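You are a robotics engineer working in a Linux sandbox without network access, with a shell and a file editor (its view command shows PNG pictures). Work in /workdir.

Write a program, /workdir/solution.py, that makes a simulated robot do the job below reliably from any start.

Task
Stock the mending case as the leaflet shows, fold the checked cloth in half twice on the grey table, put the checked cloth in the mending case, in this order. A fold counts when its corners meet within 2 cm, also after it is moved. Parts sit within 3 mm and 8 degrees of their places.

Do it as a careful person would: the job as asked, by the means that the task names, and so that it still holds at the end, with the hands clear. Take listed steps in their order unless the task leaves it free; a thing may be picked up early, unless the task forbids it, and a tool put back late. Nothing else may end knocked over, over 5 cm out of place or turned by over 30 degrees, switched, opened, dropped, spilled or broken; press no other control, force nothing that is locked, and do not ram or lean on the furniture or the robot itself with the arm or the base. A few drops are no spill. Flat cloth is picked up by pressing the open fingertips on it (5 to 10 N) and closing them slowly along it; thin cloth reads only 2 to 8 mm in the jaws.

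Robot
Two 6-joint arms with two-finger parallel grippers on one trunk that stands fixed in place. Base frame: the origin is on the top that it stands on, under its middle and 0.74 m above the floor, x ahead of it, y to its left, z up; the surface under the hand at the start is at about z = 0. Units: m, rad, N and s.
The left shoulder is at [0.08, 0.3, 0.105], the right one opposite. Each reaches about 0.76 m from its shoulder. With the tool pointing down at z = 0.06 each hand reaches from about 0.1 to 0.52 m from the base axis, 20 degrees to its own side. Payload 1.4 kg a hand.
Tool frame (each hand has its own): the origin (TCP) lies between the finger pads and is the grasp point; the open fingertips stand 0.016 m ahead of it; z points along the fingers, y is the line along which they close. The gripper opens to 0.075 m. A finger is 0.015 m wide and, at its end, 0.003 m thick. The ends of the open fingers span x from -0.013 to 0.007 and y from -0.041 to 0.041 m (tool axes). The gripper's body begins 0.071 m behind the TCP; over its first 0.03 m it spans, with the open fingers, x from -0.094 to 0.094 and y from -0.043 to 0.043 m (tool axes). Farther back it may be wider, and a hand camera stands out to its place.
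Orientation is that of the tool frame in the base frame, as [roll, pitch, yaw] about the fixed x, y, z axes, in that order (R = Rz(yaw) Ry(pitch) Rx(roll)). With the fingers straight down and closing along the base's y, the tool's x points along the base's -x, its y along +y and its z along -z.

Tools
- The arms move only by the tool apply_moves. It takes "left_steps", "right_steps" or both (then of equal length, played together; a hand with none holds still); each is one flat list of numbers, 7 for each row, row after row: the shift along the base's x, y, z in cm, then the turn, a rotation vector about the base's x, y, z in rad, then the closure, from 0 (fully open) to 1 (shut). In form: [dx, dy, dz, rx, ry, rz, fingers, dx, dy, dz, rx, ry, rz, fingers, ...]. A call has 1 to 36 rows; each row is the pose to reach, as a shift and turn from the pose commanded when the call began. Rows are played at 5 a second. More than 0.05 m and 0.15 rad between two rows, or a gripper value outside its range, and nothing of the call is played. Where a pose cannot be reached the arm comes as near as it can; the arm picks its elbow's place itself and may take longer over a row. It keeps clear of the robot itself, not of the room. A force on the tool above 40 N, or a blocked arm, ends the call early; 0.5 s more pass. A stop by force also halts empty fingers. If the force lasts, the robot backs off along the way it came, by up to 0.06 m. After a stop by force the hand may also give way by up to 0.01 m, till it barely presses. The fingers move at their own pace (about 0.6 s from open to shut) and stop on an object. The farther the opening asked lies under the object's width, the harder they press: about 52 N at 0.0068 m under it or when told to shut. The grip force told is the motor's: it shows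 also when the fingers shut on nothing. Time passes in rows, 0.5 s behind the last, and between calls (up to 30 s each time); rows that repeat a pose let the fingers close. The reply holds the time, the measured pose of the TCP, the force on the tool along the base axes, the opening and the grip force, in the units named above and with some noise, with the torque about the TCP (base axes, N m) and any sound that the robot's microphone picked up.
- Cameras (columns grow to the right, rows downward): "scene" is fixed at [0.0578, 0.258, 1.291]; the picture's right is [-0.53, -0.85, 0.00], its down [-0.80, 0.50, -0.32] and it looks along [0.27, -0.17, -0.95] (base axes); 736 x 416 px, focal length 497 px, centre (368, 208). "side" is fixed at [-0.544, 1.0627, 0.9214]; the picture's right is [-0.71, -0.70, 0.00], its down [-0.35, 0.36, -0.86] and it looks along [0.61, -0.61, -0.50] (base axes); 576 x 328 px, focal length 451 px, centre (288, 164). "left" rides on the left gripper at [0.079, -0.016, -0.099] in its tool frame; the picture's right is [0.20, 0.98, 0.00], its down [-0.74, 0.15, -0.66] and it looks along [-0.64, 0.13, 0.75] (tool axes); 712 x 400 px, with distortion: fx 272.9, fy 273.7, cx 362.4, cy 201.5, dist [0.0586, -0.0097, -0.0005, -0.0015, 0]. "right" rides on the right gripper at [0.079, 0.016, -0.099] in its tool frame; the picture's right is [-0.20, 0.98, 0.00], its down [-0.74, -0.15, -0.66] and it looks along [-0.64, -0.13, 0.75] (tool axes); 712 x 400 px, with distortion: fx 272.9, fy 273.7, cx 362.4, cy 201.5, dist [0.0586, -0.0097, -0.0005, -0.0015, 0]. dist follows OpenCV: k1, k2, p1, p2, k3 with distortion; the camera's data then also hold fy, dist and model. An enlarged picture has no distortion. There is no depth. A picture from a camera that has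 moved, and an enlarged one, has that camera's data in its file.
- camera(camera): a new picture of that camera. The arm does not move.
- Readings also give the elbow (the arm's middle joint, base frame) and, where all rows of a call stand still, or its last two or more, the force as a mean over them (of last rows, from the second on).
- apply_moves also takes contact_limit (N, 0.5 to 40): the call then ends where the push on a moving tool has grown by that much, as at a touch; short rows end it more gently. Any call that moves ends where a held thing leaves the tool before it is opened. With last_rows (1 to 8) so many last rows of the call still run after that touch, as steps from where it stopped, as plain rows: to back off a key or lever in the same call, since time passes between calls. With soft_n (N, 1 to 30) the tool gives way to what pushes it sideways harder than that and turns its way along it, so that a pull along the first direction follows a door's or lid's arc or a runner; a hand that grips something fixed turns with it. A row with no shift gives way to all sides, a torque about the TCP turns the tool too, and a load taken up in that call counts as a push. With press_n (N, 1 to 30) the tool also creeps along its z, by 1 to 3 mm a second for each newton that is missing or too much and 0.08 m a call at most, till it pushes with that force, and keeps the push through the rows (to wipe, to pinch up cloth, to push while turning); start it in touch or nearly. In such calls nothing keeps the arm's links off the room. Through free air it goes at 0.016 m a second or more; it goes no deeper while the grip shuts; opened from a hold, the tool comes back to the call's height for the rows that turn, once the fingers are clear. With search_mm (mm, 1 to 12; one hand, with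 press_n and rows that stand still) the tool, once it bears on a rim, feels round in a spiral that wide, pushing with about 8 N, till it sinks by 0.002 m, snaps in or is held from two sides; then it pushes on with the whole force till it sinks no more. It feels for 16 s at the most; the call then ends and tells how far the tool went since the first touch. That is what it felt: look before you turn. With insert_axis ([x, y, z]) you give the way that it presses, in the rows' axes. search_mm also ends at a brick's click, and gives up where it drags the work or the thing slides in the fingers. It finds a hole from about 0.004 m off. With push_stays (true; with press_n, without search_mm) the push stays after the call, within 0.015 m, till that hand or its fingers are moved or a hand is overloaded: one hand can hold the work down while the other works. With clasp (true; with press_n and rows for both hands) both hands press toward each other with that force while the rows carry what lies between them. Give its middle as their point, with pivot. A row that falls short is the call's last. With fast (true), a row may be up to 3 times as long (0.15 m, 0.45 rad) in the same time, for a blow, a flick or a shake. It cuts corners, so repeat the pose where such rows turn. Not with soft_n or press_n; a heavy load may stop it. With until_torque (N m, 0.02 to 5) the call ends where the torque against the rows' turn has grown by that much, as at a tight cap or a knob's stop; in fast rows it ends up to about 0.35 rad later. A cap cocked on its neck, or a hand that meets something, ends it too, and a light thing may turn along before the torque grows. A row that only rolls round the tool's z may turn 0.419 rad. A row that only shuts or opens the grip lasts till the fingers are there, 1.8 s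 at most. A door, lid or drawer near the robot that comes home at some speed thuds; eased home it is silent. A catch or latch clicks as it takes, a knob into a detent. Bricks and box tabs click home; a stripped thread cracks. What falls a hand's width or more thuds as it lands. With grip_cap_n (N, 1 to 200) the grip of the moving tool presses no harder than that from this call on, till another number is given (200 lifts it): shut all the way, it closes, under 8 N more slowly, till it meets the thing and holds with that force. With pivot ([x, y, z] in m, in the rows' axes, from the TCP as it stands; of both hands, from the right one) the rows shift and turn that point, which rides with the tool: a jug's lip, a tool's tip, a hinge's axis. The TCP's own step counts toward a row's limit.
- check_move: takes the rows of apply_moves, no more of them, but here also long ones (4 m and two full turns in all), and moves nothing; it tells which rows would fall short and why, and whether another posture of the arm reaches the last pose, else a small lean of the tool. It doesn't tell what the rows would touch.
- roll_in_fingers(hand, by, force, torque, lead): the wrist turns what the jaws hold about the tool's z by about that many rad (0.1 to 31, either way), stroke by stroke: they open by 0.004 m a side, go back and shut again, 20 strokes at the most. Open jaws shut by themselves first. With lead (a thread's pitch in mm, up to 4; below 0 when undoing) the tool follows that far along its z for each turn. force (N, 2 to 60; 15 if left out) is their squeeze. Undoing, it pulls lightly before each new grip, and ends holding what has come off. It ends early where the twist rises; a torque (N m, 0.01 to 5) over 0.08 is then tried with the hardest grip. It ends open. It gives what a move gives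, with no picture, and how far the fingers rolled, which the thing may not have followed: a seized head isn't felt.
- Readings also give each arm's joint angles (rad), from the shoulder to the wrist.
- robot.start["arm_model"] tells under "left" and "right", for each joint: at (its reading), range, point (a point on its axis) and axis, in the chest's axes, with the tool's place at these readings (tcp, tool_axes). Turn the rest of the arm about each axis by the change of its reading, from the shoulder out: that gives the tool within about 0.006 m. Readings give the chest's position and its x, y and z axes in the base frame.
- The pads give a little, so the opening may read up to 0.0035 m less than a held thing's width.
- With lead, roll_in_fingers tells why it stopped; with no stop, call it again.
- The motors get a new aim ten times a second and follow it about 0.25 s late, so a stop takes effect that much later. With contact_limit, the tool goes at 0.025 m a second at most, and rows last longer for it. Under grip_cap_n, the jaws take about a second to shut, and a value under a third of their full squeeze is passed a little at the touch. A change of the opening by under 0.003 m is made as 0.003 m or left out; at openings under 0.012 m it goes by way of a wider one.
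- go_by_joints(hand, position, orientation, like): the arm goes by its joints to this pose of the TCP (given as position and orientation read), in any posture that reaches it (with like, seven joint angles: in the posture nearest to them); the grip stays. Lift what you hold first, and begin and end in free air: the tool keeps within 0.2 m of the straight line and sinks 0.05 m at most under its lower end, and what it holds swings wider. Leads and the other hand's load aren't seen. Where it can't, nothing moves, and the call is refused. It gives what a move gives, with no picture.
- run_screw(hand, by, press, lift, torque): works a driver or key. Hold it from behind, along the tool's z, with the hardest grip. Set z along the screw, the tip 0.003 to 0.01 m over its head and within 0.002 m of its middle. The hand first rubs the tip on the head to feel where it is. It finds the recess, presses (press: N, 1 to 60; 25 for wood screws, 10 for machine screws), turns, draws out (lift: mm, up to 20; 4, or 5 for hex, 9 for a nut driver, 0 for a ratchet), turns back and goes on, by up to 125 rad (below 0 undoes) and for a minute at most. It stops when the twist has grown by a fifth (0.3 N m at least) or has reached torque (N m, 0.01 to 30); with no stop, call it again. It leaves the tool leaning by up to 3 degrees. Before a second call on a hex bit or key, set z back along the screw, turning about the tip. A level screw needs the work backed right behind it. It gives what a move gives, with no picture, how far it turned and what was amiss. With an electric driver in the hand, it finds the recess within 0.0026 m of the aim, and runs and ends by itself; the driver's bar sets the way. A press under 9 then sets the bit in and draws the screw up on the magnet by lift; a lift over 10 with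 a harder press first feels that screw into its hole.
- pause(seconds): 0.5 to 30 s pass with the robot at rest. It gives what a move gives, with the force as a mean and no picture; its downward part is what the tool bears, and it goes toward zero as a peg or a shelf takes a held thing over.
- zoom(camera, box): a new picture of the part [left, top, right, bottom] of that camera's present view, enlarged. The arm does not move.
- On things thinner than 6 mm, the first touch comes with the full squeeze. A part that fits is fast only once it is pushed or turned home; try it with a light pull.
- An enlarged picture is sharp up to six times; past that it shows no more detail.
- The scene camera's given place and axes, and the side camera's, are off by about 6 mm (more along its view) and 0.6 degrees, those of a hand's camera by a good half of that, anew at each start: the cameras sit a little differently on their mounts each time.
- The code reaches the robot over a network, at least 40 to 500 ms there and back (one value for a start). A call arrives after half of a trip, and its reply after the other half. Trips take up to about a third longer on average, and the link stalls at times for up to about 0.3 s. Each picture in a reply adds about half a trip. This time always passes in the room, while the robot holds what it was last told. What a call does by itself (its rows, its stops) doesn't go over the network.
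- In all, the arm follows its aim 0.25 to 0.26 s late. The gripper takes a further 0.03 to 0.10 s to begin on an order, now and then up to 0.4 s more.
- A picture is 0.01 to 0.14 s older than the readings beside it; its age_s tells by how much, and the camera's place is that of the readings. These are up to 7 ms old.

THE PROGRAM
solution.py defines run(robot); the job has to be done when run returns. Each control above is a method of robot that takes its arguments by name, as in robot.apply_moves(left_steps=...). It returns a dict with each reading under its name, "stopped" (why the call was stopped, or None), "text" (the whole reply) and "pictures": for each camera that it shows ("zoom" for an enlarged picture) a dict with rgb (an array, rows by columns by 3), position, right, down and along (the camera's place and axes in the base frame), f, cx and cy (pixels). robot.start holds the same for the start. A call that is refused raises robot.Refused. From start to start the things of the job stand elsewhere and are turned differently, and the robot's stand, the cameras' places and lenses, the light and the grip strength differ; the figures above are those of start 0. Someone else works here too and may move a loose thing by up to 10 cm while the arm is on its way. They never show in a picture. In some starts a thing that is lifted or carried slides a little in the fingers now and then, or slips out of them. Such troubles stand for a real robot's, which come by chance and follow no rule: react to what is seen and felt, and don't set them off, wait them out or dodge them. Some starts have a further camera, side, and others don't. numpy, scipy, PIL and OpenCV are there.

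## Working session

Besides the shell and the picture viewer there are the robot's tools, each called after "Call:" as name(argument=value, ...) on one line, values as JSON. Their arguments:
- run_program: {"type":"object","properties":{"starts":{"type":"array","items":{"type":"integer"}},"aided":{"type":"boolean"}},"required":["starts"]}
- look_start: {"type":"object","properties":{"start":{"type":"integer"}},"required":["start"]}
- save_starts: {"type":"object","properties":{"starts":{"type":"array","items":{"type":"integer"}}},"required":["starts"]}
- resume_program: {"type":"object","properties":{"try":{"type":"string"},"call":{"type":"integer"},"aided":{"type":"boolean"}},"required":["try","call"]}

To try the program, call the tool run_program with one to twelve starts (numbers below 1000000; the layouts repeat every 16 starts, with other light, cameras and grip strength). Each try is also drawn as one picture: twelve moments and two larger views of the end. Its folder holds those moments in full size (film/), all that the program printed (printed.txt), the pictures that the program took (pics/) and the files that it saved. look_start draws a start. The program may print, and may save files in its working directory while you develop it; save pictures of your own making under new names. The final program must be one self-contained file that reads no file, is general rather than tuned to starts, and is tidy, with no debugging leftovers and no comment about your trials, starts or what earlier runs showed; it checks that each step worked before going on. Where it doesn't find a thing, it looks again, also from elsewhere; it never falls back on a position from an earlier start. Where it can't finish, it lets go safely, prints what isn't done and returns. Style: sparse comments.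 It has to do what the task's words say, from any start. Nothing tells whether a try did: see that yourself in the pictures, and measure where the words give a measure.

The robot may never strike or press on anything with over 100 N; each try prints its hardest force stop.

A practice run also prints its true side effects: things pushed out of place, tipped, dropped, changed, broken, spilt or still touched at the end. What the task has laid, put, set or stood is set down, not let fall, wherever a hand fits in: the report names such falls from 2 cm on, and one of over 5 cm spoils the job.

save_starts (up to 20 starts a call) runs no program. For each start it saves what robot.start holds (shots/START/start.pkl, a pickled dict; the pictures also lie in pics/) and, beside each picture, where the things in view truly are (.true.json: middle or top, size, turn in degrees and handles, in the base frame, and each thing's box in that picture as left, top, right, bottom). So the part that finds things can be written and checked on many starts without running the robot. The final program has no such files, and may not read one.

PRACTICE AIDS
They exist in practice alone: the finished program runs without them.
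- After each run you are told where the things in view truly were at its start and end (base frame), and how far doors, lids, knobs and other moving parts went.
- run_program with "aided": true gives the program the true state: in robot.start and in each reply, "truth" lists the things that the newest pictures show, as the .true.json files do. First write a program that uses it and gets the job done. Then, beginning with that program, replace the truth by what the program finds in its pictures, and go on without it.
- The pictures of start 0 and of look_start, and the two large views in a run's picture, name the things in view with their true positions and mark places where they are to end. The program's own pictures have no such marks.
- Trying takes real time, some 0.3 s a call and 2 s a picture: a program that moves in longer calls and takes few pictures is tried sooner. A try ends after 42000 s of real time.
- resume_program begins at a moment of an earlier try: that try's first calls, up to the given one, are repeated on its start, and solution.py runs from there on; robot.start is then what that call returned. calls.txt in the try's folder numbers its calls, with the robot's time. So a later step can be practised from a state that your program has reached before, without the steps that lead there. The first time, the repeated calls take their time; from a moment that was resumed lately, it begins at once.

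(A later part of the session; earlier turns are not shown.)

View /workdir/v/a.png

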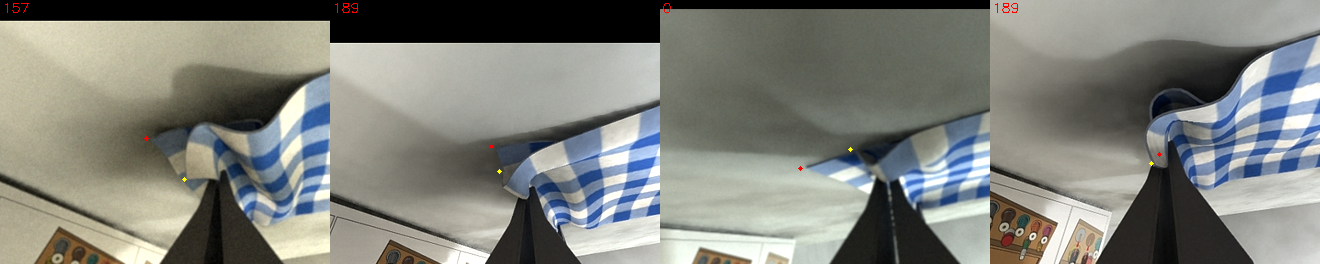

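```bash
cd /workdir
cat > e.py <<'E'
from ed import *
f='7_cloth.py'
sub(f,"shifted(tool(arm, 0, gap), self.LEAD * (attempt == 0) * self.onward), PINCH_FORCE)","shifted(tool(arm, 0, gap), self.LEAD * self.onward), PINCH_FORCE, self.PUSH * self.onward)")
sub(f,"LAYERS, INSETS, DEPTHS, SPLAYS, LEAD, STRETCH = 1, (.021, .021), (.032, .032), (.15, .15), 0, .011","LAYERS, INSETS, DEPTHS, SPLAYS, STRETCH = 1, (.021, .021), (.032, .032), (.15, .15), .011\n    LEAD, PUSH = 0, 0")
sub(f,"LAYERS, INSETS, DEPTHS, SPLAYS, LEAD, STRETCH = 2, (.028, .032), (.03, .0285), (.6, .55), .011, .005","LAYERS, INSETS, DEPTHS, SPLAYS, STRETCH = 2, (.028, .032), (.03, .0285), (.6, .55), .005\n    LEAD, PUSH = .005, 2")
sub(f,".35, .164, -.028",".35, .163, -.027")
sub(f,"T['half']","self.HALF"); sub(f,", half=.164","")
sub(f,"""        behind = self.corners[right] + grid(.012 + span(.008, .002), .028 + span(.022, .002)) @ [self.onward, self.inward(right)]
        covered = (cloth_evidence([right.look()], behind) > 0).mean()
""","""        behind = tip(right.tool) + grid(span(.006, .002) - .026, span(.03, .002)) @ [self.onward, self.inward(right)]
        covered = (cloth_evidence([right.look()], self.rig.room.grounded(behind)) > 0).mean()
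""")
sub(f,"""            self.go((.024, .014), (.024, .006))
""","""            self.go((.026, .014), (.026, .006))
            self.pin_and_open(.03, -1, .042, arms)
""")
between(f,"    def pin_and_open(self","    def stroke(self",'''    def pin_and_open(self, onward, toward, opening, arms):
        """Hold the cloth down with one finger while the other one opens, a little higher, onward or back."""
        openings = np.r_[0, 0, np.linspace(0, opening, 7)]
        forces = np.minimum(2 * np.arange(9), PIN_FORCE)
        self.rig.play({arm: ([arm.pressing(self.tool(arm, onward + min(toward, 0) * gap, 0, -.07 * toward, gap), force)
                              for gap, force in zip(openings, forces)], openings) for arm in arms})
        self.rig.carry({arm: [shifted(arm.tool, height * Z) for height in (.006, .05)] for arm in arms}, .008)
        dev_now(self.rig, 'open')  #D

''')
sub(f,"self.pin_and_open(onward, toward, length)","self.pin_and_open(onward, toward, length, self.arms)")
E
python3 e.py
cat > x/var.py <<'E'
VAR={n:dict(look=1) for n in (0,157,189,173,2,13,6,9,61,109,125,141)}
E
python3 bx.py x/var.py x/c19.py && timeout 500 python3 -u mock.py 0 2>&1 | grep -v TIGHT | tail -3
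```

```text
2535 lines
== 0
16 27s  slide [0.3    0.1698 0.    ] -0.2 left right [0.33 0.34 0.29 0.29] [0.33 0.1  0.25 0.06] expect sheet [307. 174.] 0.02 [340. 340.] 0.93
68 152s  slide [0.285  0.1348 0.    ] -1.5708 left right [0.32 0.3  0.4  0.13] [0.32 0.06 0.16 0.13] expect sheet [288. 135.] -1.50 [166. 333.] 1.00
```

Call:
run_program(starts=[0,157,189,173,2,13,6,9,61,109,125,141], aided=true)

```text
start 0: the program ran to its end; ended at 443 s after 234 calls; force stops 0; side effects: none; picture: runs/160_start0/film.png
truly, at the start (base frame, m): cotton spool middle [0.608, -0.289, 0.017], turned -85.0 degrees; cotton spool middle [0.57, -0.341, 0.017], turned -99.0 degrees; cotton spool middle [0.171, -0.197, 0.017], turned 55.0 degrees; cotton spool middle [0.337, -0.315, 0.017], turned 88.0 degrees; cotton spool middle [0.617, -0.213, 0.017], turned -111.0 degrees; pin pot middle [0.293, -0.381, 0.013], turned 149.0 degrees; thimble middle [0.333, -0.47, 0.011], turned -112.0 degrees; needle tube middle [0.398, -0.299, 0.031], turned 33.0 degrees; tape measure middle [0.475, -0.467, 0.008], turned -158.0 degrees; checked cloth middle [0.386, 0.232, 0.001], its own corners [[0.227, 0.417, 0.002], [0.205, 0.084, 0.001], [0.536, 0.055, 0.001], [0.559, 0.388, 0.001]], 100% lying open; grey table top [0.348, 0.08, 0.0], turned -90.0 degrees; mending case top [0.441, -0.142, 0.005], turned -90.0 degrees; mending case middle [0.398, -0.142, 0.017], turned -90.0 degrees; mending kit leaflet middle [0.647, 0.203, 0.143], turned -90.0 degrees
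truly, at the end (base frame, m): cotton spool middle [0.608, -0.289, 0.017], turned -85.0 degrees; cotton spool middle [0.57, -0.341, 0.017], turned -99.0 degrees; cotton spool middle [0.171, -0.197, 0.017], turned 55.0 degrees; cotton spool middle [0.337, -0.315, 0.017], turned 88.0 degrees; cotton spool middle [0.617, -0.213, 0.017], turned -111.0 degrees; pin pot middle [0.293, -0.381, 0.013], turned 149.0 degrees; needle tube middle [0.398, -0.299, 0.031], turned 33.0 degrees; tape measure middle [0.475, -0.467, 0.008], turned -158.0 degrees; checked cloth middle [0.352, 0.171, 0.005], its own corners [[0.284, 0.085, 0.01], [0.289, 0.079, 0.001], [0.284, 0.08, 0.001], [0.287, 0.082, 0.008]], 27% lying open; grey table top [0.348, 0.08, 0.0], turned -90.0 degrees; mending case top [0.441, -0.142, 0.005], turned -90.0 degrees; mending case middle [0.398, -0.142, 0.017], turned -90.0 degrees

start 157: the program ran to its end; ended at 327 s after 223 calls; force stops 0; side effects: none; picture: runs/160_start157/film.png
truly, at the start (base frame, m): cotton spool middle [0.056, -0.473, 0.017], turned -27.0 degrees; cotton spool middle [0.288, -0.62, 0.017], turned 107.0 degrees; cotton spool middle [0.468, -0.498, 0.017], turned 150.0 degrees; cotton spool middle [0.14, -0.47, 0.017], turned 128.0 degrees; cotton spool middle [0.198, -0.545, 0.017], turned -156.0 degrees; pin pot middle [0.396, -0.567, 0.013], turned 113.0 degrees; thimble middle [0.585, -0.343, 0.011], turned 150.0 degrees; needle tube middle [0.487, -0.581, 0.031], turned -117.0 degrees; tape measure middle [0.256, -0.475, 0.008], turned 70.0 degrees; checked cloth middle [0.334, 0.066, 0.001], its own corners [[0.168, 0.244, 0.002], [0.159, -0.089, 0.001], [0.491, -0.105, 0.001],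 [0.5, 0.229, 0.001]], 100% lying open; grey table top [0.298, -0.07, 0.0], turned -90.0 degrees; mending case top [0.391, -0.292, 0.005], turned -90.0 degrees; mending kit leaflet middle [0.613, 0.055, 0.143], turned -87.0 degrees; mending case middle [0.348, -0.292, 0.017], turned -90.0 degrees
truly, at the end (base frame, m): cotton spool middle [0.056, -0.473, 0.017], turned -27.0 degrees; cotton spool middle [0.288, -0.62, 0.017], turned 107.0 degrees; cotton spool middle [0.468, -0.498, 0.017], turned 150.0 degrees; cotton spool middle [0.14, -0.47, 0.017], turned 128.0 degrees; cotton spool middle [0.198, -0.545, 0.017], turned -156.0 degrees; pin pot middle [0.396, -0.567, 0.013], turned 113.0 degrees; thimble middle [0.585, -0.343, 0.011], turned 150.0 degrees; needle tube middle [0.487, -0.581, 0.031], turned -117.0 degrees; tape measure middle [0.256, -0.475, 0.008], turned 70.0 degrees; checked cloth middle [0.351, 0.078, 0.004], its own corners [[0.296, -0.01, 0.013], [0.293, -0.01, 0.001], [0.281, -0.014, 0.001], [0.281, -0.013, 0.014]], 29% lying open; grey table top [0.298, -0.07, 0.0], turned -90.0 degrees; mending case top [0.391, -0.292, 0.005], turned -90.0 degrees; mending case middle [0.348, -0.292, 0.017], turned -90.0 degrees; mending kit leaflet middle [0.613, 0.055, 0.143], turned -87.0 degrees

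start 189: the program ran to its end; ended at 307 s after 205 calls; force stops 0; side effects: none; picture: runs/160_start189/film.png
truly, at the start (base frame, m): cotton spool middle [0.056, -0.473, 0.017], turned -27.0 degrees; cotton spool middle [0.288, -0.62, 0.017], turned 107.0 degrees; cotton spool middle [0.468, -0.498, 0.017], turned 150.0 degrees; cotton spool middle [0.14, -0.47, 0.017], turned 128.0 degrees; cotton spool middle [0.198, -0.545, 0.017], turned -156.0 degrees; pin pot middle [0.396, -0.567, 0.013], turned 113.0 degrees; thimble middle [0.585, -0.343, 0.011], turned 150.0 degrees; needle tube middle [0.487, -0.581, 0.031], turned -117.0 degrees; tape measure middle [0.256, -0.475, 0.008], turned 70.0 degrees; checked cloth middle [0.334, 0.066, 0.001], its own corners [[0.168, 0.244, 0.002], [0.159, -0.089, 0.001], [0.491, -0.105, 0.001], [0.5, 0.229, 0.001]], 100% lying open; grey table top [0.298, -0.07, 0.0], turned -90.0 degrees; mending case top [0.391, -0.292, 0.005], turned -90.0 degrees; mending kit leaflet middle [0.613, 0.055, 0.143], turned -87.0 degrees; mending case middle [0.348, -0.292, 0.017], turned -90.0 degrees
truly, at the end (base frame, m): cotton spool middle [0.056, -0.473, 0.017], turned -27.0 degrees; cotton spool middle [0.288, -0.62, 0.017], turned 107.0 degrees; cotton spool middle [0.468, -0.498, 0.017], turned 150.0 degrees; cotton spool middle [0.14, -0.47, 0.017], turned 128.0 degrees; cotton spool middle [0.198, -0.545, 0.017], turned -156.0 degrees; pin pot middle [0.396, -0.567, 0.013], turned 113.0 degrees; thimble middle [0.585, -0.343, 0.011], turned 150.0 degrees; needle tube middle [0.487, -0.581, 0.031], turned -117.0 degrees; tape measure middle [0.256, -0.475, 0.008], turned 70.0 degrees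; checked cloth middle [0.339, 0.091, 0.004], its own corners [[0.286, 0.005, 0.013], [0.27, 0.004, 0.001], [0.266, -0.002, 0.001], [0.276, -0.001, 0.015]], 28% lying open; grey table top [0.298, -0.07, 0.0], turned -90.0 degrees; mending case top [0.391, -0.292, 0.005], turned -90.0 degrees; mending case middle [0.348, -0.292, 0.017], turned -90.0 degrees; mending kit leaflet middle [0.613, 0.055, 0.143], turned -87.0 degrees

start 173: the program ran to its end; ended at 373 s after 206 calls; force stops 0; side effects: none; picture: runs/160_start173/film.png
truly, at the start (base frame, m): cotton spool middle [0.056, -0.473, 0.017], turned -27.0 degrees; cotton spool middle [0.288, -0.62, 0.017], turned 107.0 degrees; cotton spool middle [0.468, -0.498, 0.017], turned 150.0 degrees; cotton spool middle [0.14, -0.47, 0.017], turned 128.0 degrees; cotton spool middle [0.198, -0.545, 0.017], turned -156.0 degrees; pin pot middle [0.396, -0.567, 0.013], turned 113.0 degrees; thimble middle [0.585, -0.343, 0.011], turned 150.0 degrees; needle tube middle [0.487, -0.581, 0.031], turned -117.0 degrees; tape measure middle [0.256, -0.475, 0.008], turned 70.0 degrees; checked cloth middle [0.334, 0.066, 0.001], its own corners [[0.168, 0.244, 0.002], [0.159, -0.089, 0.001], [0.491, -0.105, 0.001], [0.5, 0.229, 0.001]], 100% lying open; grey table top [0.298, -0.07, 0.0], turned -90.0 degrees; mending case top [0.391, -0.292, 0.005], turned -90.0 degrees; mending kit leaflet middle [0.613, 0.055, 0.143], turned -87.0 degrees; mending case middle [0.348, -0.292, 0.017], turned -90.0 degrees
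truly, at the end (base frame, m): cotton spool middle [0.056, -0.473, 0.017], turned -27.0 degrees; cotton spool middle [0.288, -0.62, 0.017], turned 107.0 degrees; cotton spool middle [0.468, -0.498, 0.017], turned 150.0 degrees; cotton spool middle [0.14, -0.47, 0.017], turned 128.0 degrees; cotton spool middle [0.198, -0.545, 0.017], turned -156.0 degrees; pin pot middle [0.396, -0.567, 0.013], turned 113.0 degrees; thimble middle [0.585, -0.343, 0.011], turned 150.0 degrees; needle tube middle [0.487, -0.581, 0.031], turned -117.0 degrees; tape measure middle [0.256, -0.475, 0.008], turned 70.0 degrees; checked cloth middle [0.329, 0.078, 0.004], its own corners [[0.259, -0.006, 0.016], [0.258, -0.005, 0.001], [0.251, -0.004, 0.002], [0.249, -0.005, 0.011]], 27% lying open; grey table top [0.298, -0.07, 0.0], turned -90.0 degrees; mending case top [0.391, -0.292, 0.005], turned -90.0 degrees; mending case middle [0.348, -0.292, 0.017], turned -90.0 degrees; mending kit leaflet middle [0.613, 0.055, 0.143], turned -87.0 degrees

start 2: the program ran to its end; ended at 277 s after 199 calls; force stops 0; side effects: none; picture: runs/160_start2/film.png
truly, at the start (base frame, m): cotton spool middle [0.306, -0.59, 0.017], turned 42.0 degrees; cotton spool middle [0.118, -0.582, 0.017], turned -128.0 degrees; cotton spool middle [0.396, -0.587, 0.017], turned -150.0 degrees; cotton spool middle [-0.015, -0.398, 0.017], turned 23.0 degrees; cotton spool middle [0.114, -0.524, 0.017], turned 66.0 degrees; pin pot middle [0.403, -0.642, 0.013], turned 72.0 degrees; thimble middle [0.24, -0.616, 0.011], turned 137.0 degrees; needle tube middle [0.537, -0.478, 0.031], turned -17.0 degrees; tape measure middle [0.127, -0.659, 0.008], turned 171.0 degrees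; checked cloth middle [0.277, -0.04, 0.001], its own corners [[0.059, 0.07, 0.002], [0.166, -0.246, 0.001], [0.483, -0.146, 0.001], [0.377, 0.17, 0.001]], 100% lying open; grey table top [0.298, -0.17, 0.0], turned -90.0 degrees; mending case top [0.391, -0.392, 0.005], turned -90.0 degrees; mending case middle [0.348, -0.392, 0.017], turned -90.0 degrees; mending kit leaflet middle [0.613, -0.023, 0.143], turned -88.0 degrees
truly, at the end (base frame, m): cotton spool middle [0.306, -0.59, 0.017], turned 42.0 degrees; cotton spool middle [0.118, -0.582, 0.017], turned -128.0 degrees; cotton spool middle [0.396, -0.587, 0.017], turned -150.0 degrees; cotton spool middle [-0.015, -0.398, 0.017], turned 23.0 degrees; cotton spool middle [0.114, -0.524, 0.017], turned 66.0 degrees; pin pot middle [0.403, -0.642, 0.013], turned 72.0 degrees; thimble middle [0.24, -0.616, 0.011], turned 137.0 degrees; needle tube middle [0.537, -0.478, 0.031], turned -17.0 degrees; tape measure middle [0.127, -0.659, 0.008], turned 171.0 degrees; checked cloth middle [0.337, 0.013, 0.005], its own corners [[0.276, -0.079, 0.012], [0.273, -0.077, 0.001], [0.264, -0.076, 0.001], [0.274, -0.081, 0.011]], 28% lying open; grey table top [0.298, -0.17, 0.0], turned -90.0 degrees; mending case top [0.391, -0.392, 0.005], turned -90.0 degrees; mending case middle [0.348, -0.392, 0.017], turned -90.0 degrees

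start 13: the program ran to its end; ended at 311 s after 205 calls; force stops 0; side effects: none; picture: runs/160_start13/film.png
truly, at the start (base frame, m): cotton spool middle [0.056, -0.473, 0.017], turned -27.0 degrees; cotton spool middle [0.288, -0.62, 0.017], turned 107.0 degrees; cotton spool middle [0.468, -0.498, 0.017], turned 150.0 degrees; cotton spool middle [0.14, -0.47, 0.017], turned 128.0 degrees; cotton spool middle [0.198, -0.545, 0.017], turned -156.0 degrees; pin pot middle [0.396, -0.567, 0.013], turned 113.0 degrees; thimble middle [0.585, -0.343, 0.011], turned 150.0 degrees; needle tube middle [0.487, -0.581, 0.031], turned -117.0 degrees; tape measure middle [0.256, -0.475, 0.008], turned 70.0 degrees; checked cloth middle [0.334, 0.066, 0.001], its own corners [[0.168, 0.244, 0.002], [0.159, -0.089, 0.001], [0.491, -0.105, 0.001], [0.5, 0.229, 0.001]], 100% lying open; grey table top [0.298, -0.07, 0.0], turned -90.0 degrees; mending case top [0.391, -0.292, 0.005], turned -90.0 degrees; mending kit leaflet middle [0.613, 0.055, 0.143], turned -87.0 degrees
truly, at the end (base frame, m): cotton spool middle [0.056, -0.473, 0.017], turned -27.0 degrees; cotton spool middle [0.288, -0.62, 0.017], turned 107.0 degrees; cotton spool middle [0.468, -0.498, 0.017], turned 150.0 degrees; cotton spool middle [0.198, -0.545, 0.017], turned -156.0 degrees; pin pot middle [0.396, -0.567, 0.013], turned 113.0 degrees; thimble middle [0.585, -0.343, 0.011], turned 150.0 degrees; needle tube middle [0.487, -0.581, 0.031], turned -117.0 degrees; tape measure middle [0.256, -0.475, 0.008], turned 70.0 degrees; checked cloth middle [0.338, 0.1, 0.005], its own corners [[0.274, 0.013, 0.013], [0.272, 0.012, 0.001], [0.267, 0.012, 0.002],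 [0.261, 0.014, 0.007]], 27% lying open; grey table top [0.298, -0.07, 0.0], turned -90.0 degrees; mending case top [0.391, -0.292, 0.005], turned -90.0 degrees; mending case middle [0.348, -0.292, 0.017], turned -90.0 degrees; mending kit leaflet middle [0.613, 0.055, 0.143], turned -87.0 degrees

start 6: the program ran to its end; ended at 346 s after 248 calls; force stops 0; side effects: none; picture: runs/160_start6/film.png
truly, at the start (base frame, m): cotton spool middle [0.381, -0.362, 0.017], turned -148.0 degrees; cotton spool middle [0.199, -0.219, 0.017], turned 176.0 degrees; cotton spool middle [0.358, -0.48, 0.017], turned -150.0 degrees; cotton spool middle [0.137, -0.377, 0.017], turned 28.0 degrees; cotton spool middle [0.444, -0.449, 0.017], turned 179.0 degrees; pin pot middle [0.237, -0.303, 0.013], turned 19.0 degrees; thimble middle [0.129, -0.243, 0.011], turned -41.0 degrees; needle tube middle [0.496, -0.3, 0.031], turned -67.0 degrees; tape measure middle [0.555, -0.318, 0.008], turned -37.0 degrees; checked cloth middle [0.4, 0.235, 0.001], its own corners [[0.222, 0.401, 0.002], [0.237, 0.067, 0.001], [0.569, 0.076, 0.001], [0.554, 0.409, 0.001]], 100% lying open; grey table top [0.348, 0.08, 0.0], turned -90.0 degrees; mending case top [0.441, -0.142, 0.005], turned -90.0 degrees; mending case middle [0.398, -0.142, 0.017], turned -90.0 degrees; mending kit leaflet middle [0.666, 0.253, 0.143], turned -89.0 degrees
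truly, at the end (base frame, m): cotton spool middle [0.381, -0.362, 0.017], turned -148.0 degrees; cotton spool middle [0.199, -0.219, 0.017], turned 176.0 degrees; cotton spool middle [0.358, -0.48, 0.017], turned -150.0 degrees; cotton spool middle [0.137, -0.377, 0.017], turned 28.0 degrees; pin pot middle [0.237, -0.303, 0.013], turned 19.0 degrees; thimble middle [0.129, -0.243, 0.011], turned -41.0 degrees; needle tube middle [0.496, -0.3, 0.031], turned -67.0 degrees; tape measure middle [0.555, -0.318, 0.008], turned -37.0 degrees; checked cloth middle [0.343, 0.159, 0.007], its own corners [[0.309, 0.075, 0.007], [0.299, 0.063, 0.001], [0.288, 0.066, 0.001], [0.263, 0.063, 0.001]], 27% lying open; grey table top [0.348, 0.08, 0.0], turned -90.0 degrees; mending case top [0.441, -0.142, 0.005], turned -90.0 degrees; mending case middle [0.398, -0.142, 0.017], turned -90.0 degrees

start 9: the program ran to its end; ended at 333 s after 199 calls; force stops 0; side effects: none; picture: runs/160_start9/film.png
truly, at the start (base frame, m): cotton spool middle [0.367, -0.557, 0.017], turned -92.0 degrees; cotton spool middle [0.422, -0.606, 0.017], turned 103.0 degrees; cotton spool middle [0.454, -0.67, 0.017], turned 170.0 degrees; cotton spool middle [0.14, -0.508, 0.017], turned 2.0 degrees; cotton spool middle [0.188, -0.489, 0.017], turned 12.0 degrees; pin pot middle [0.661, -0.443, 0.013], turned 84.0 degrees; thimble middle [0.395, -0.515, 0.011], turned 91.0 degrees; needle tube middle [0.45, -0.559, 0.031], turned -173.0 degrees; tape measure middle [0.298, -0.525, 0.008], turned -175.0 degrees; checked cloth middle [0.336, 0.042, 0.001], its own corners [[0.105, 0.118, 0.002], [0.256, -0.179, 0.001], [0.555, -0.034, 0.001], [0.404, 0.264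, 0.001]], 100% lying open; grey table top [0.348, -0.12, 0.0], turned -90.0 degrees; mending case top [0.441, -0.342, 0.005], turned -90.0 degrees; mending kit leaflet middle [0.66, 0.069, 0.143], turned -92.0 degrees; mending case middle [0.398, -0.342, 0.017], turned -90.0 degrees
truly, at the end (base frame, m): cotton spool middle [0.367, -0.557, 0.017], turned -92.0 degrees; cotton spool middle [0.422, -0.606, 0.017], turned 103.0 degrees; cotton spool middle [0.454, -0.67, 0.017], turned 170.0 degrees; cotton spool middle [0.14, -0.508, 0.017], turned 2.0 degrees; cotton spool middle [0.188, -0.489, 0.017], turned 12.0 degrees; pin pot middle [0.661, -0.443, 0.013], turned 84.0 degrees; thimble middle [0.395, -0.515, 0.011], turned 91.0 degrees; needle tube middle [0.45, -0.559, 0.031], turned -173.0 degrees; tape measure middle [0.298, -0.525, 0.008], turned -175.0 degrees; checked cloth middle [0.35, 0.048, 0.005], its own corners [[0.28, -0.037, 0.013], [0.284, -0.039, 0.001], [0.278, -0.04, 0.003], [0.28, -0.041, 0.013]], 28% lying open; grey table top [0.348, -0.12, 0.0], turned -90.0 degrees; mending case top [0.441, -0.342, 0.005], turned -90.0 degrees; mending case middle [0.398, -0.342, 0.017], turned -90.0 degrees; mending kit leaflet middle [0.66, 0.069, 0.143], turned -92.0 degrees

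start 61: the program ran to its end; ended at 302 s after 204 calls; force stops 0; side effects: none; picture: runs/160_start61/film.png
truly, at the start (base frame, m): cotton spool middle [0.056, -0.473, 0.017], turned -27.0 degrees; cotton spool middle [0.288, -0.62, 0.017], turned 107.0 degrees; cotton spool middle [0.468, -0.498, 0.017], turned 150.0 degrees; cotton spool middle [0.14, -0.47, 0.017], turned 128.0 degrees; cotton spool middle [0.198, -0.545, 0.017], turned -156.0 degrees; pin pot middle [0.396, -0.567, 0.013], turned 113.0 degrees; thimble middle [0.585, -0.343, 0.011], turned 150.0 degrees; needle tube middle [0.487, -0.581, 0.031], turned -117.0 degrees; tape measure middle [0.256, -0.475, 0.008], turned 70.0 degrees; checked cloth middle [0.334, 0.066, 0.001], its own corners [[0.168, 0.244, 0.002], [0.159, -0.089, 0.001], [0.491, -0.105, 0.001], [0.5, 0.229, 0.001]], 100% lying open; grey table top [0.298, -0.07, 0.0], turned -90.0 degrees; mending case top [0.391, -0.292, 0.005], turned -90.0 degrees; mending kit leaflet middle [0.613, 0.055, 0.143], turned -87.0 degrees
truly, at the end (base frame, m): cotton spool middle [0.056, -0.473, 0.017], turned -27.0 degrees; cotton spool middle [0.288, -0.62, 0.017], turned 107.0 degrees; cotton spool middle [0.468, -0.498, 0.017], turned 150.0 degrees; cotton spool middle [0.14, -0.47, 0.017], turned 128.0 degrees; cotton spool middle [0.198, -0.545, 0.017], turned -156.0 degrees; pin pot middle [0.396, -0.567, 0.013], turned 113.0 degrees; thimble middle [0.585, -0.343, 0.011], turned 150.0 degrees; needle tube middle [0.487, -0.581, 0.031], turned -117.0 degrees; tape measure middle [0.256, -0.475, 0.008], turned 70.0 degrees; checked cloth middle [0.343, 0.088, 0.005], its own corners [[0.289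, -0.007, 0.012], [0.288, -0.009, 0.001], [0.282, -0.008, 0.002], [0.284, -0.003, 0.01]], 27% lying open; grey table top [0.298, -0.07, 0.0], turned -90.0 degrees; mending case top [0.391, -0.292, 0.005], turned -90.0 degrees; mending case middle [0.348, -0.292, 0.017], turned -90.0 degrees; mending kit leaflet middle [0.613, 0.055, 0.143], turned -87.0 degrees

start 109: the program ran to its end; ended at 281 s after 202 calls; force stops 0; side effects: none; picture: runs/160_start109/film.png
truly, at the start (base frame, m): cotton spool middle [0.056, -0.473, 0.017], turned -27.0 degrees; cotton spool middle [0.288, -0.62, 0.017], turned 107.0 degrees; cotton spool middle [0.468, -0.498, 0.017], turned 150.0 degrees; cotton spool middle [0.14, -0.47, 0.017], turned 128.0 degrees; cotton spool middle [0.198, -0.545, 0.017], turned -156.0 degrees; pin pot middle [0.396, -0.567, 0.013], turned 113.0 degrees; thimble middle [0.585, -0.343, 0.011], turned 150.0 degrees; needle tube middle [0.487, -0.581, 0.031], turned -117.0 degrees; tape measure middle [0.256, -0.475, 0.008], turned 70.0 degrees; checked cloth middle [0.334, 0.066, 0.001], its own corners [[0.168, 0.244, 0.002], [0.159, -0.089, 0.001], [0.491, -0.105, 0.001], [0.5, 0.229, 0.001]], 100% lying open; grey table top [0.298, -0.07, 0.0], turned -90.0 degrees; mending case top [0.391, -0.292, 0.005], turned -90.0 degrees; mending kit leaflet middle [0.613, 0.055, 0.143], turned -87.0 degrees
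truly, at the end (base frame, m): cotton spool middle [0.056, -0.473, 0.017], turned -27.0 degrees; cotton spool middle [0.288, -0.62, 0.017], turned 107.0 degrees; cotton spool middle [0.468, -0.498, 0.017], turned 150.0 degrees; cotton spool middle [0.14, -0.47, 0.017], turned 128.0 degrees; cotton spool middle [0.198, -0.545, 0.017], turned -156.0 degrees; pin pot middle [0.396, -0.567, 0.013], turned 113.0 degrees; thimble middle [0.585, -0.343, 0.011], turned 150.0 degrees; needle tube middle [0.487, -0.581, 0.031], turned -117.0 degrees; tape measure middle [0.256, -0.475, 0.008], turned 70.0 degrees; checked cloth middle [0.338, 0.077, 0.005], its own corners [[0.263, -0.004, 0.012], [0.269, -0.009, 0.001], [0.263, -0.01, 0.002], [0.264, -0.008, 0.012]], 27% lying open; grey table top [0.298, -0.07, 0.0], turned -90.0 degrees; mending case top [0.391, -0.292, 0.005], turned -90.0 degrees; mending case middle [0.348, -0.292, 0.017], turned -90.0 degrees; mending kit leaflet middle [0.613, 0.055, 0.143], turned -87.0 degrees

start 125: the program ran to its end; ended at 280 s after 204 calls; force stops 0; side effects: none; picture: runs/160_start125/film.png
truly, at the start (base frame, m): cotton spool middle [0.056, -0.473, 0.017], turned -27.0 degrees; cotton spool middle [0.288, -0.62, 0.017], turned 107.0 degrees; cotton spool middle [0.468, -0.498, 0.017], turned 150.0 degrees; cotton spool middle [0.14, -0.47, 0.017], turned 128.0 degrees; cotton spool middle [0.198, -0.545, 0.017], turned -156.0 degrees; pin pot middle [0.396, -0.567, 0.013], turned 113.0 degrees; thimble middle [0.585, -0.343, 0.011], turned 150.0 degrees; needle tube middle [0.487, -0.581, 0.031], turned -117.0 degrees; tape measure middle [0.256, -0.475, 0.008], turned 70.0 degrees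; checked cloth middle [0.334, 0.066, 0.001], its own corners [[0.168, 0.244, 0.002], [0.159, -0.089, 0.001], [0.491, -0.105, 0.001], [0.5, 0.229, 0.001]], 100% lying open; grey table top [0.298, -0.07, 0.0], turned -90.0 degrees; mending case top [0.391, -0.292, 0.005], turned -90.0 degrees; mending kit leaflet middle [0.613, 0.055, 0.143], turned -87.0 degrees; mending case middle [0.348, -0.292, 0.017], turned -90.0 degrees
truly, at the end (base frame, m): cotton spool middle [0.056, -0.473, 0.017], turned -27.0 degrees; cotton spool middle [0.288, -0.62, 0.017], turned 107.0 degrees; cotton spool middle [0.468, -0.498, 0.017], turned 150.0 degrees; cotton spool middle [0.14, -0.47, 0.017], turned 128.0 degrees; cotton spool middle [0.198, -0.545, 0.017], turned -156.0 degrees; pin pot middle [0.396, -0.567, 0.013], turned 113.0 degrees; thimble middle [0.585, -0.343, 0.011], turned 150.0 degrees; needle tube middle [0.487, -0.581, 0.031], turned -117.0 degrees; tape measure middle [0.256, -0.475, 0.008], turned 70.0 degrees; checked cloth middle [0.34, 0.075, 0.005], its own corners [[0.277, -0.012, 0.012], [0.274, -0.014, 0.001], [0.266, -0.016, 0.002], [0.276, -0.018, 0.013]], 28% lying open; grey table top [0.298, -0.07, 0.0], turned -90.0 degrees; mending case top [0.391, -0.292, 0.005], turned -90.0 degrees; mending case middle [0.348, -0.292, 0.017], turned -90.0 degrees; mending kit leaflet middle [0.613, 0.055, 0.143], turned -87.0 degrees

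start 141: the program ran to its end; ended at 301 s after 206 calls; force stops 0; side effects: none; picture: runs/160_start141/film.png
truly, at the start (base frame, m): cotton spool middle [0.056, -0.473, 0.017], turned -27.0 degrees; cotton spool middle [0.288, -0.62, 0.017], turned 107.0 degrees; cotton spool middle [0.468, -0.498, 0.017], turned 150.0 degrees; cotton spool middle [0.14, -0.47, 0.017], turned 128.0 degrees; cotton spool middle [0.198, -0.545, 0.017], turned -156.0 degrees; pin pot middle [0.396, -0.567, 0.013], turned 113.0 degrees; thimble middle [0.585, -0.343, 0.011], turned 150.0 degrees; needle tube middle [0.487, -0.581, 0.031], turned -117.0 degrees; tape measure middle [0.256, -0.475, 0.008], turned 70.0 degrees; checked cloth middle [0.334, 0.066, 0.001], its own corners [[0.168, 0.244, 0.002], [0.159, -0.089, 0.001], [0.491, -0.105, 0.001], [0.5, 0.229, 0.001]], 100% lying open; grey table top [0.298, -0.07, 0.0], turned -90.0 degrees; mending case top [0.391, -0.292, 0.005], turned -90.0 degrees; mending kit leaflet middle [0.613, 0.055, 0.143], turned -87.0 degrees; mending case middle [0.348, -0.292, 0.017], turned -90.0 degrees
truly, at the end (base frame, m): cotton spool middle [0.056, -0.473, 0.017], turned -27.0 degrees; cotton spool middle [0.288, -0.62, 0.017], turned 107.0 degrees; cotton spool middle [0.468, -0.498, 0.017], turned 150.0 degrees; cotton spool middle [0.198, -0.545, 0.017], turned -156.0 degrees; pin pot middle [0.396, -0.567, 0.013], turned 113.0 degrees; thimble middle [0.585, -0.343, 0.011], turned 150.0 degrees; needle tube middle [0.487, -0.581, 0.031], turned -117.0 degrees; tape measure middle [0.256, -0.475, 0.008], turned 70.0 degrees; checked cloth middle [0.348, 0.085, 0.005], its own corners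 [[0.282, -0.004, 0.014], [0.283, -0.002, 0.001], [0.28, -0.007, 0.002], [0.28, -0.005, 0.011]], 28% lying open; grey table top [0.298, -0.07, 0.0], turned -90.0 degrees; mending case top [0.391, -0.292, 0.005], turned -90.0 degrees; mending case middle [0.348, -0.292, 0.017], turned -90.0 degrees; mending kit leaflet middle [0.613, 0.055, 0.143], turned -87.0 degrees
```

```bash
cd /workdir && python3 f11.py 160 && python3 f13.py 160
```

```text
160/2 dp 29,15 in 34,36 tip -19,3 g 2.8 2.5 sz 9,15 L 22 > 8,-2,11 6,-4,10 M 16
160/141 dp 31,19 in 32,33 tip -21,2 g 2.9 2.1 sz 13,13 L 16 > 0,0,12 -2,0,10 M 13
160/125 dp 32,17 in 30,34 tip -18,1 g 3.0 2.6 sz 11,14 L 18 > 7,3,10 6,-3,12 M 15
160/13 dp 32,21 in 31,28 tip -18,3 g 4.2 2.0 sz 10,22 L 23 > 4,1,12 -8,2,6 M 14
160/157 dp 33,20 in 31,31 tip -18,2 g 2.2 1.8 sz -2,1 L 20 > 9,2,12 -6,-1,13 M 19
160/9 dp 33,22 in 31,33 tip -18,2 g 2.7 2.6 sz 11,16 L 18 > -1,2,11 -1,-2,11 M 12
160/61 dp 33,20 in 28,28 tip -17,2 g 3.9 3.0 sz 10,19 L 23 > 4,2,10 -1,6,8 M 12
160/0 dp 33,21 in 26,27 tip -21,2 g 3.6 2.9 sz 12,16 L 26 > -2,6,9 0,2,7 M 11
160/173 dp 34,21 in 30,28 tip -20,1 g 2.9 2.5 sz 4,7 L 22 > 4,-2,14 -6,0,10 M 16
160/189 dp 34,23 in 30,32 tip -13,3 g 2.7 1.9 sz -3,9 L 27 > 18,4,12 8,-2,14 M 24
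160/109 dp 35,22 in 31,31 tip -16,3 g 3.0 2.2 sz 13,20 L 20 > -3,6,10 -2,2,10 M 13
160/6 dp 36,23 in 30,28 tip -19,-1 g 3.7 3.2 sz 12,13 L 25 > 16,10,6 -30,-2,0 M 47
160_start6 gross
11 mean [ 4.4  2.  11.4] [-0.5 -0.1 10. ] [-3.2 -0.7  0.4] sd [5.8 2.4 1.3] [5.  2.7 2.3] [1.2 1.2 0.3] M 11 12 12 13 13 14 15 16 16 19 24
soft fail 0.15, with shift (-1, -1) 0.13
```

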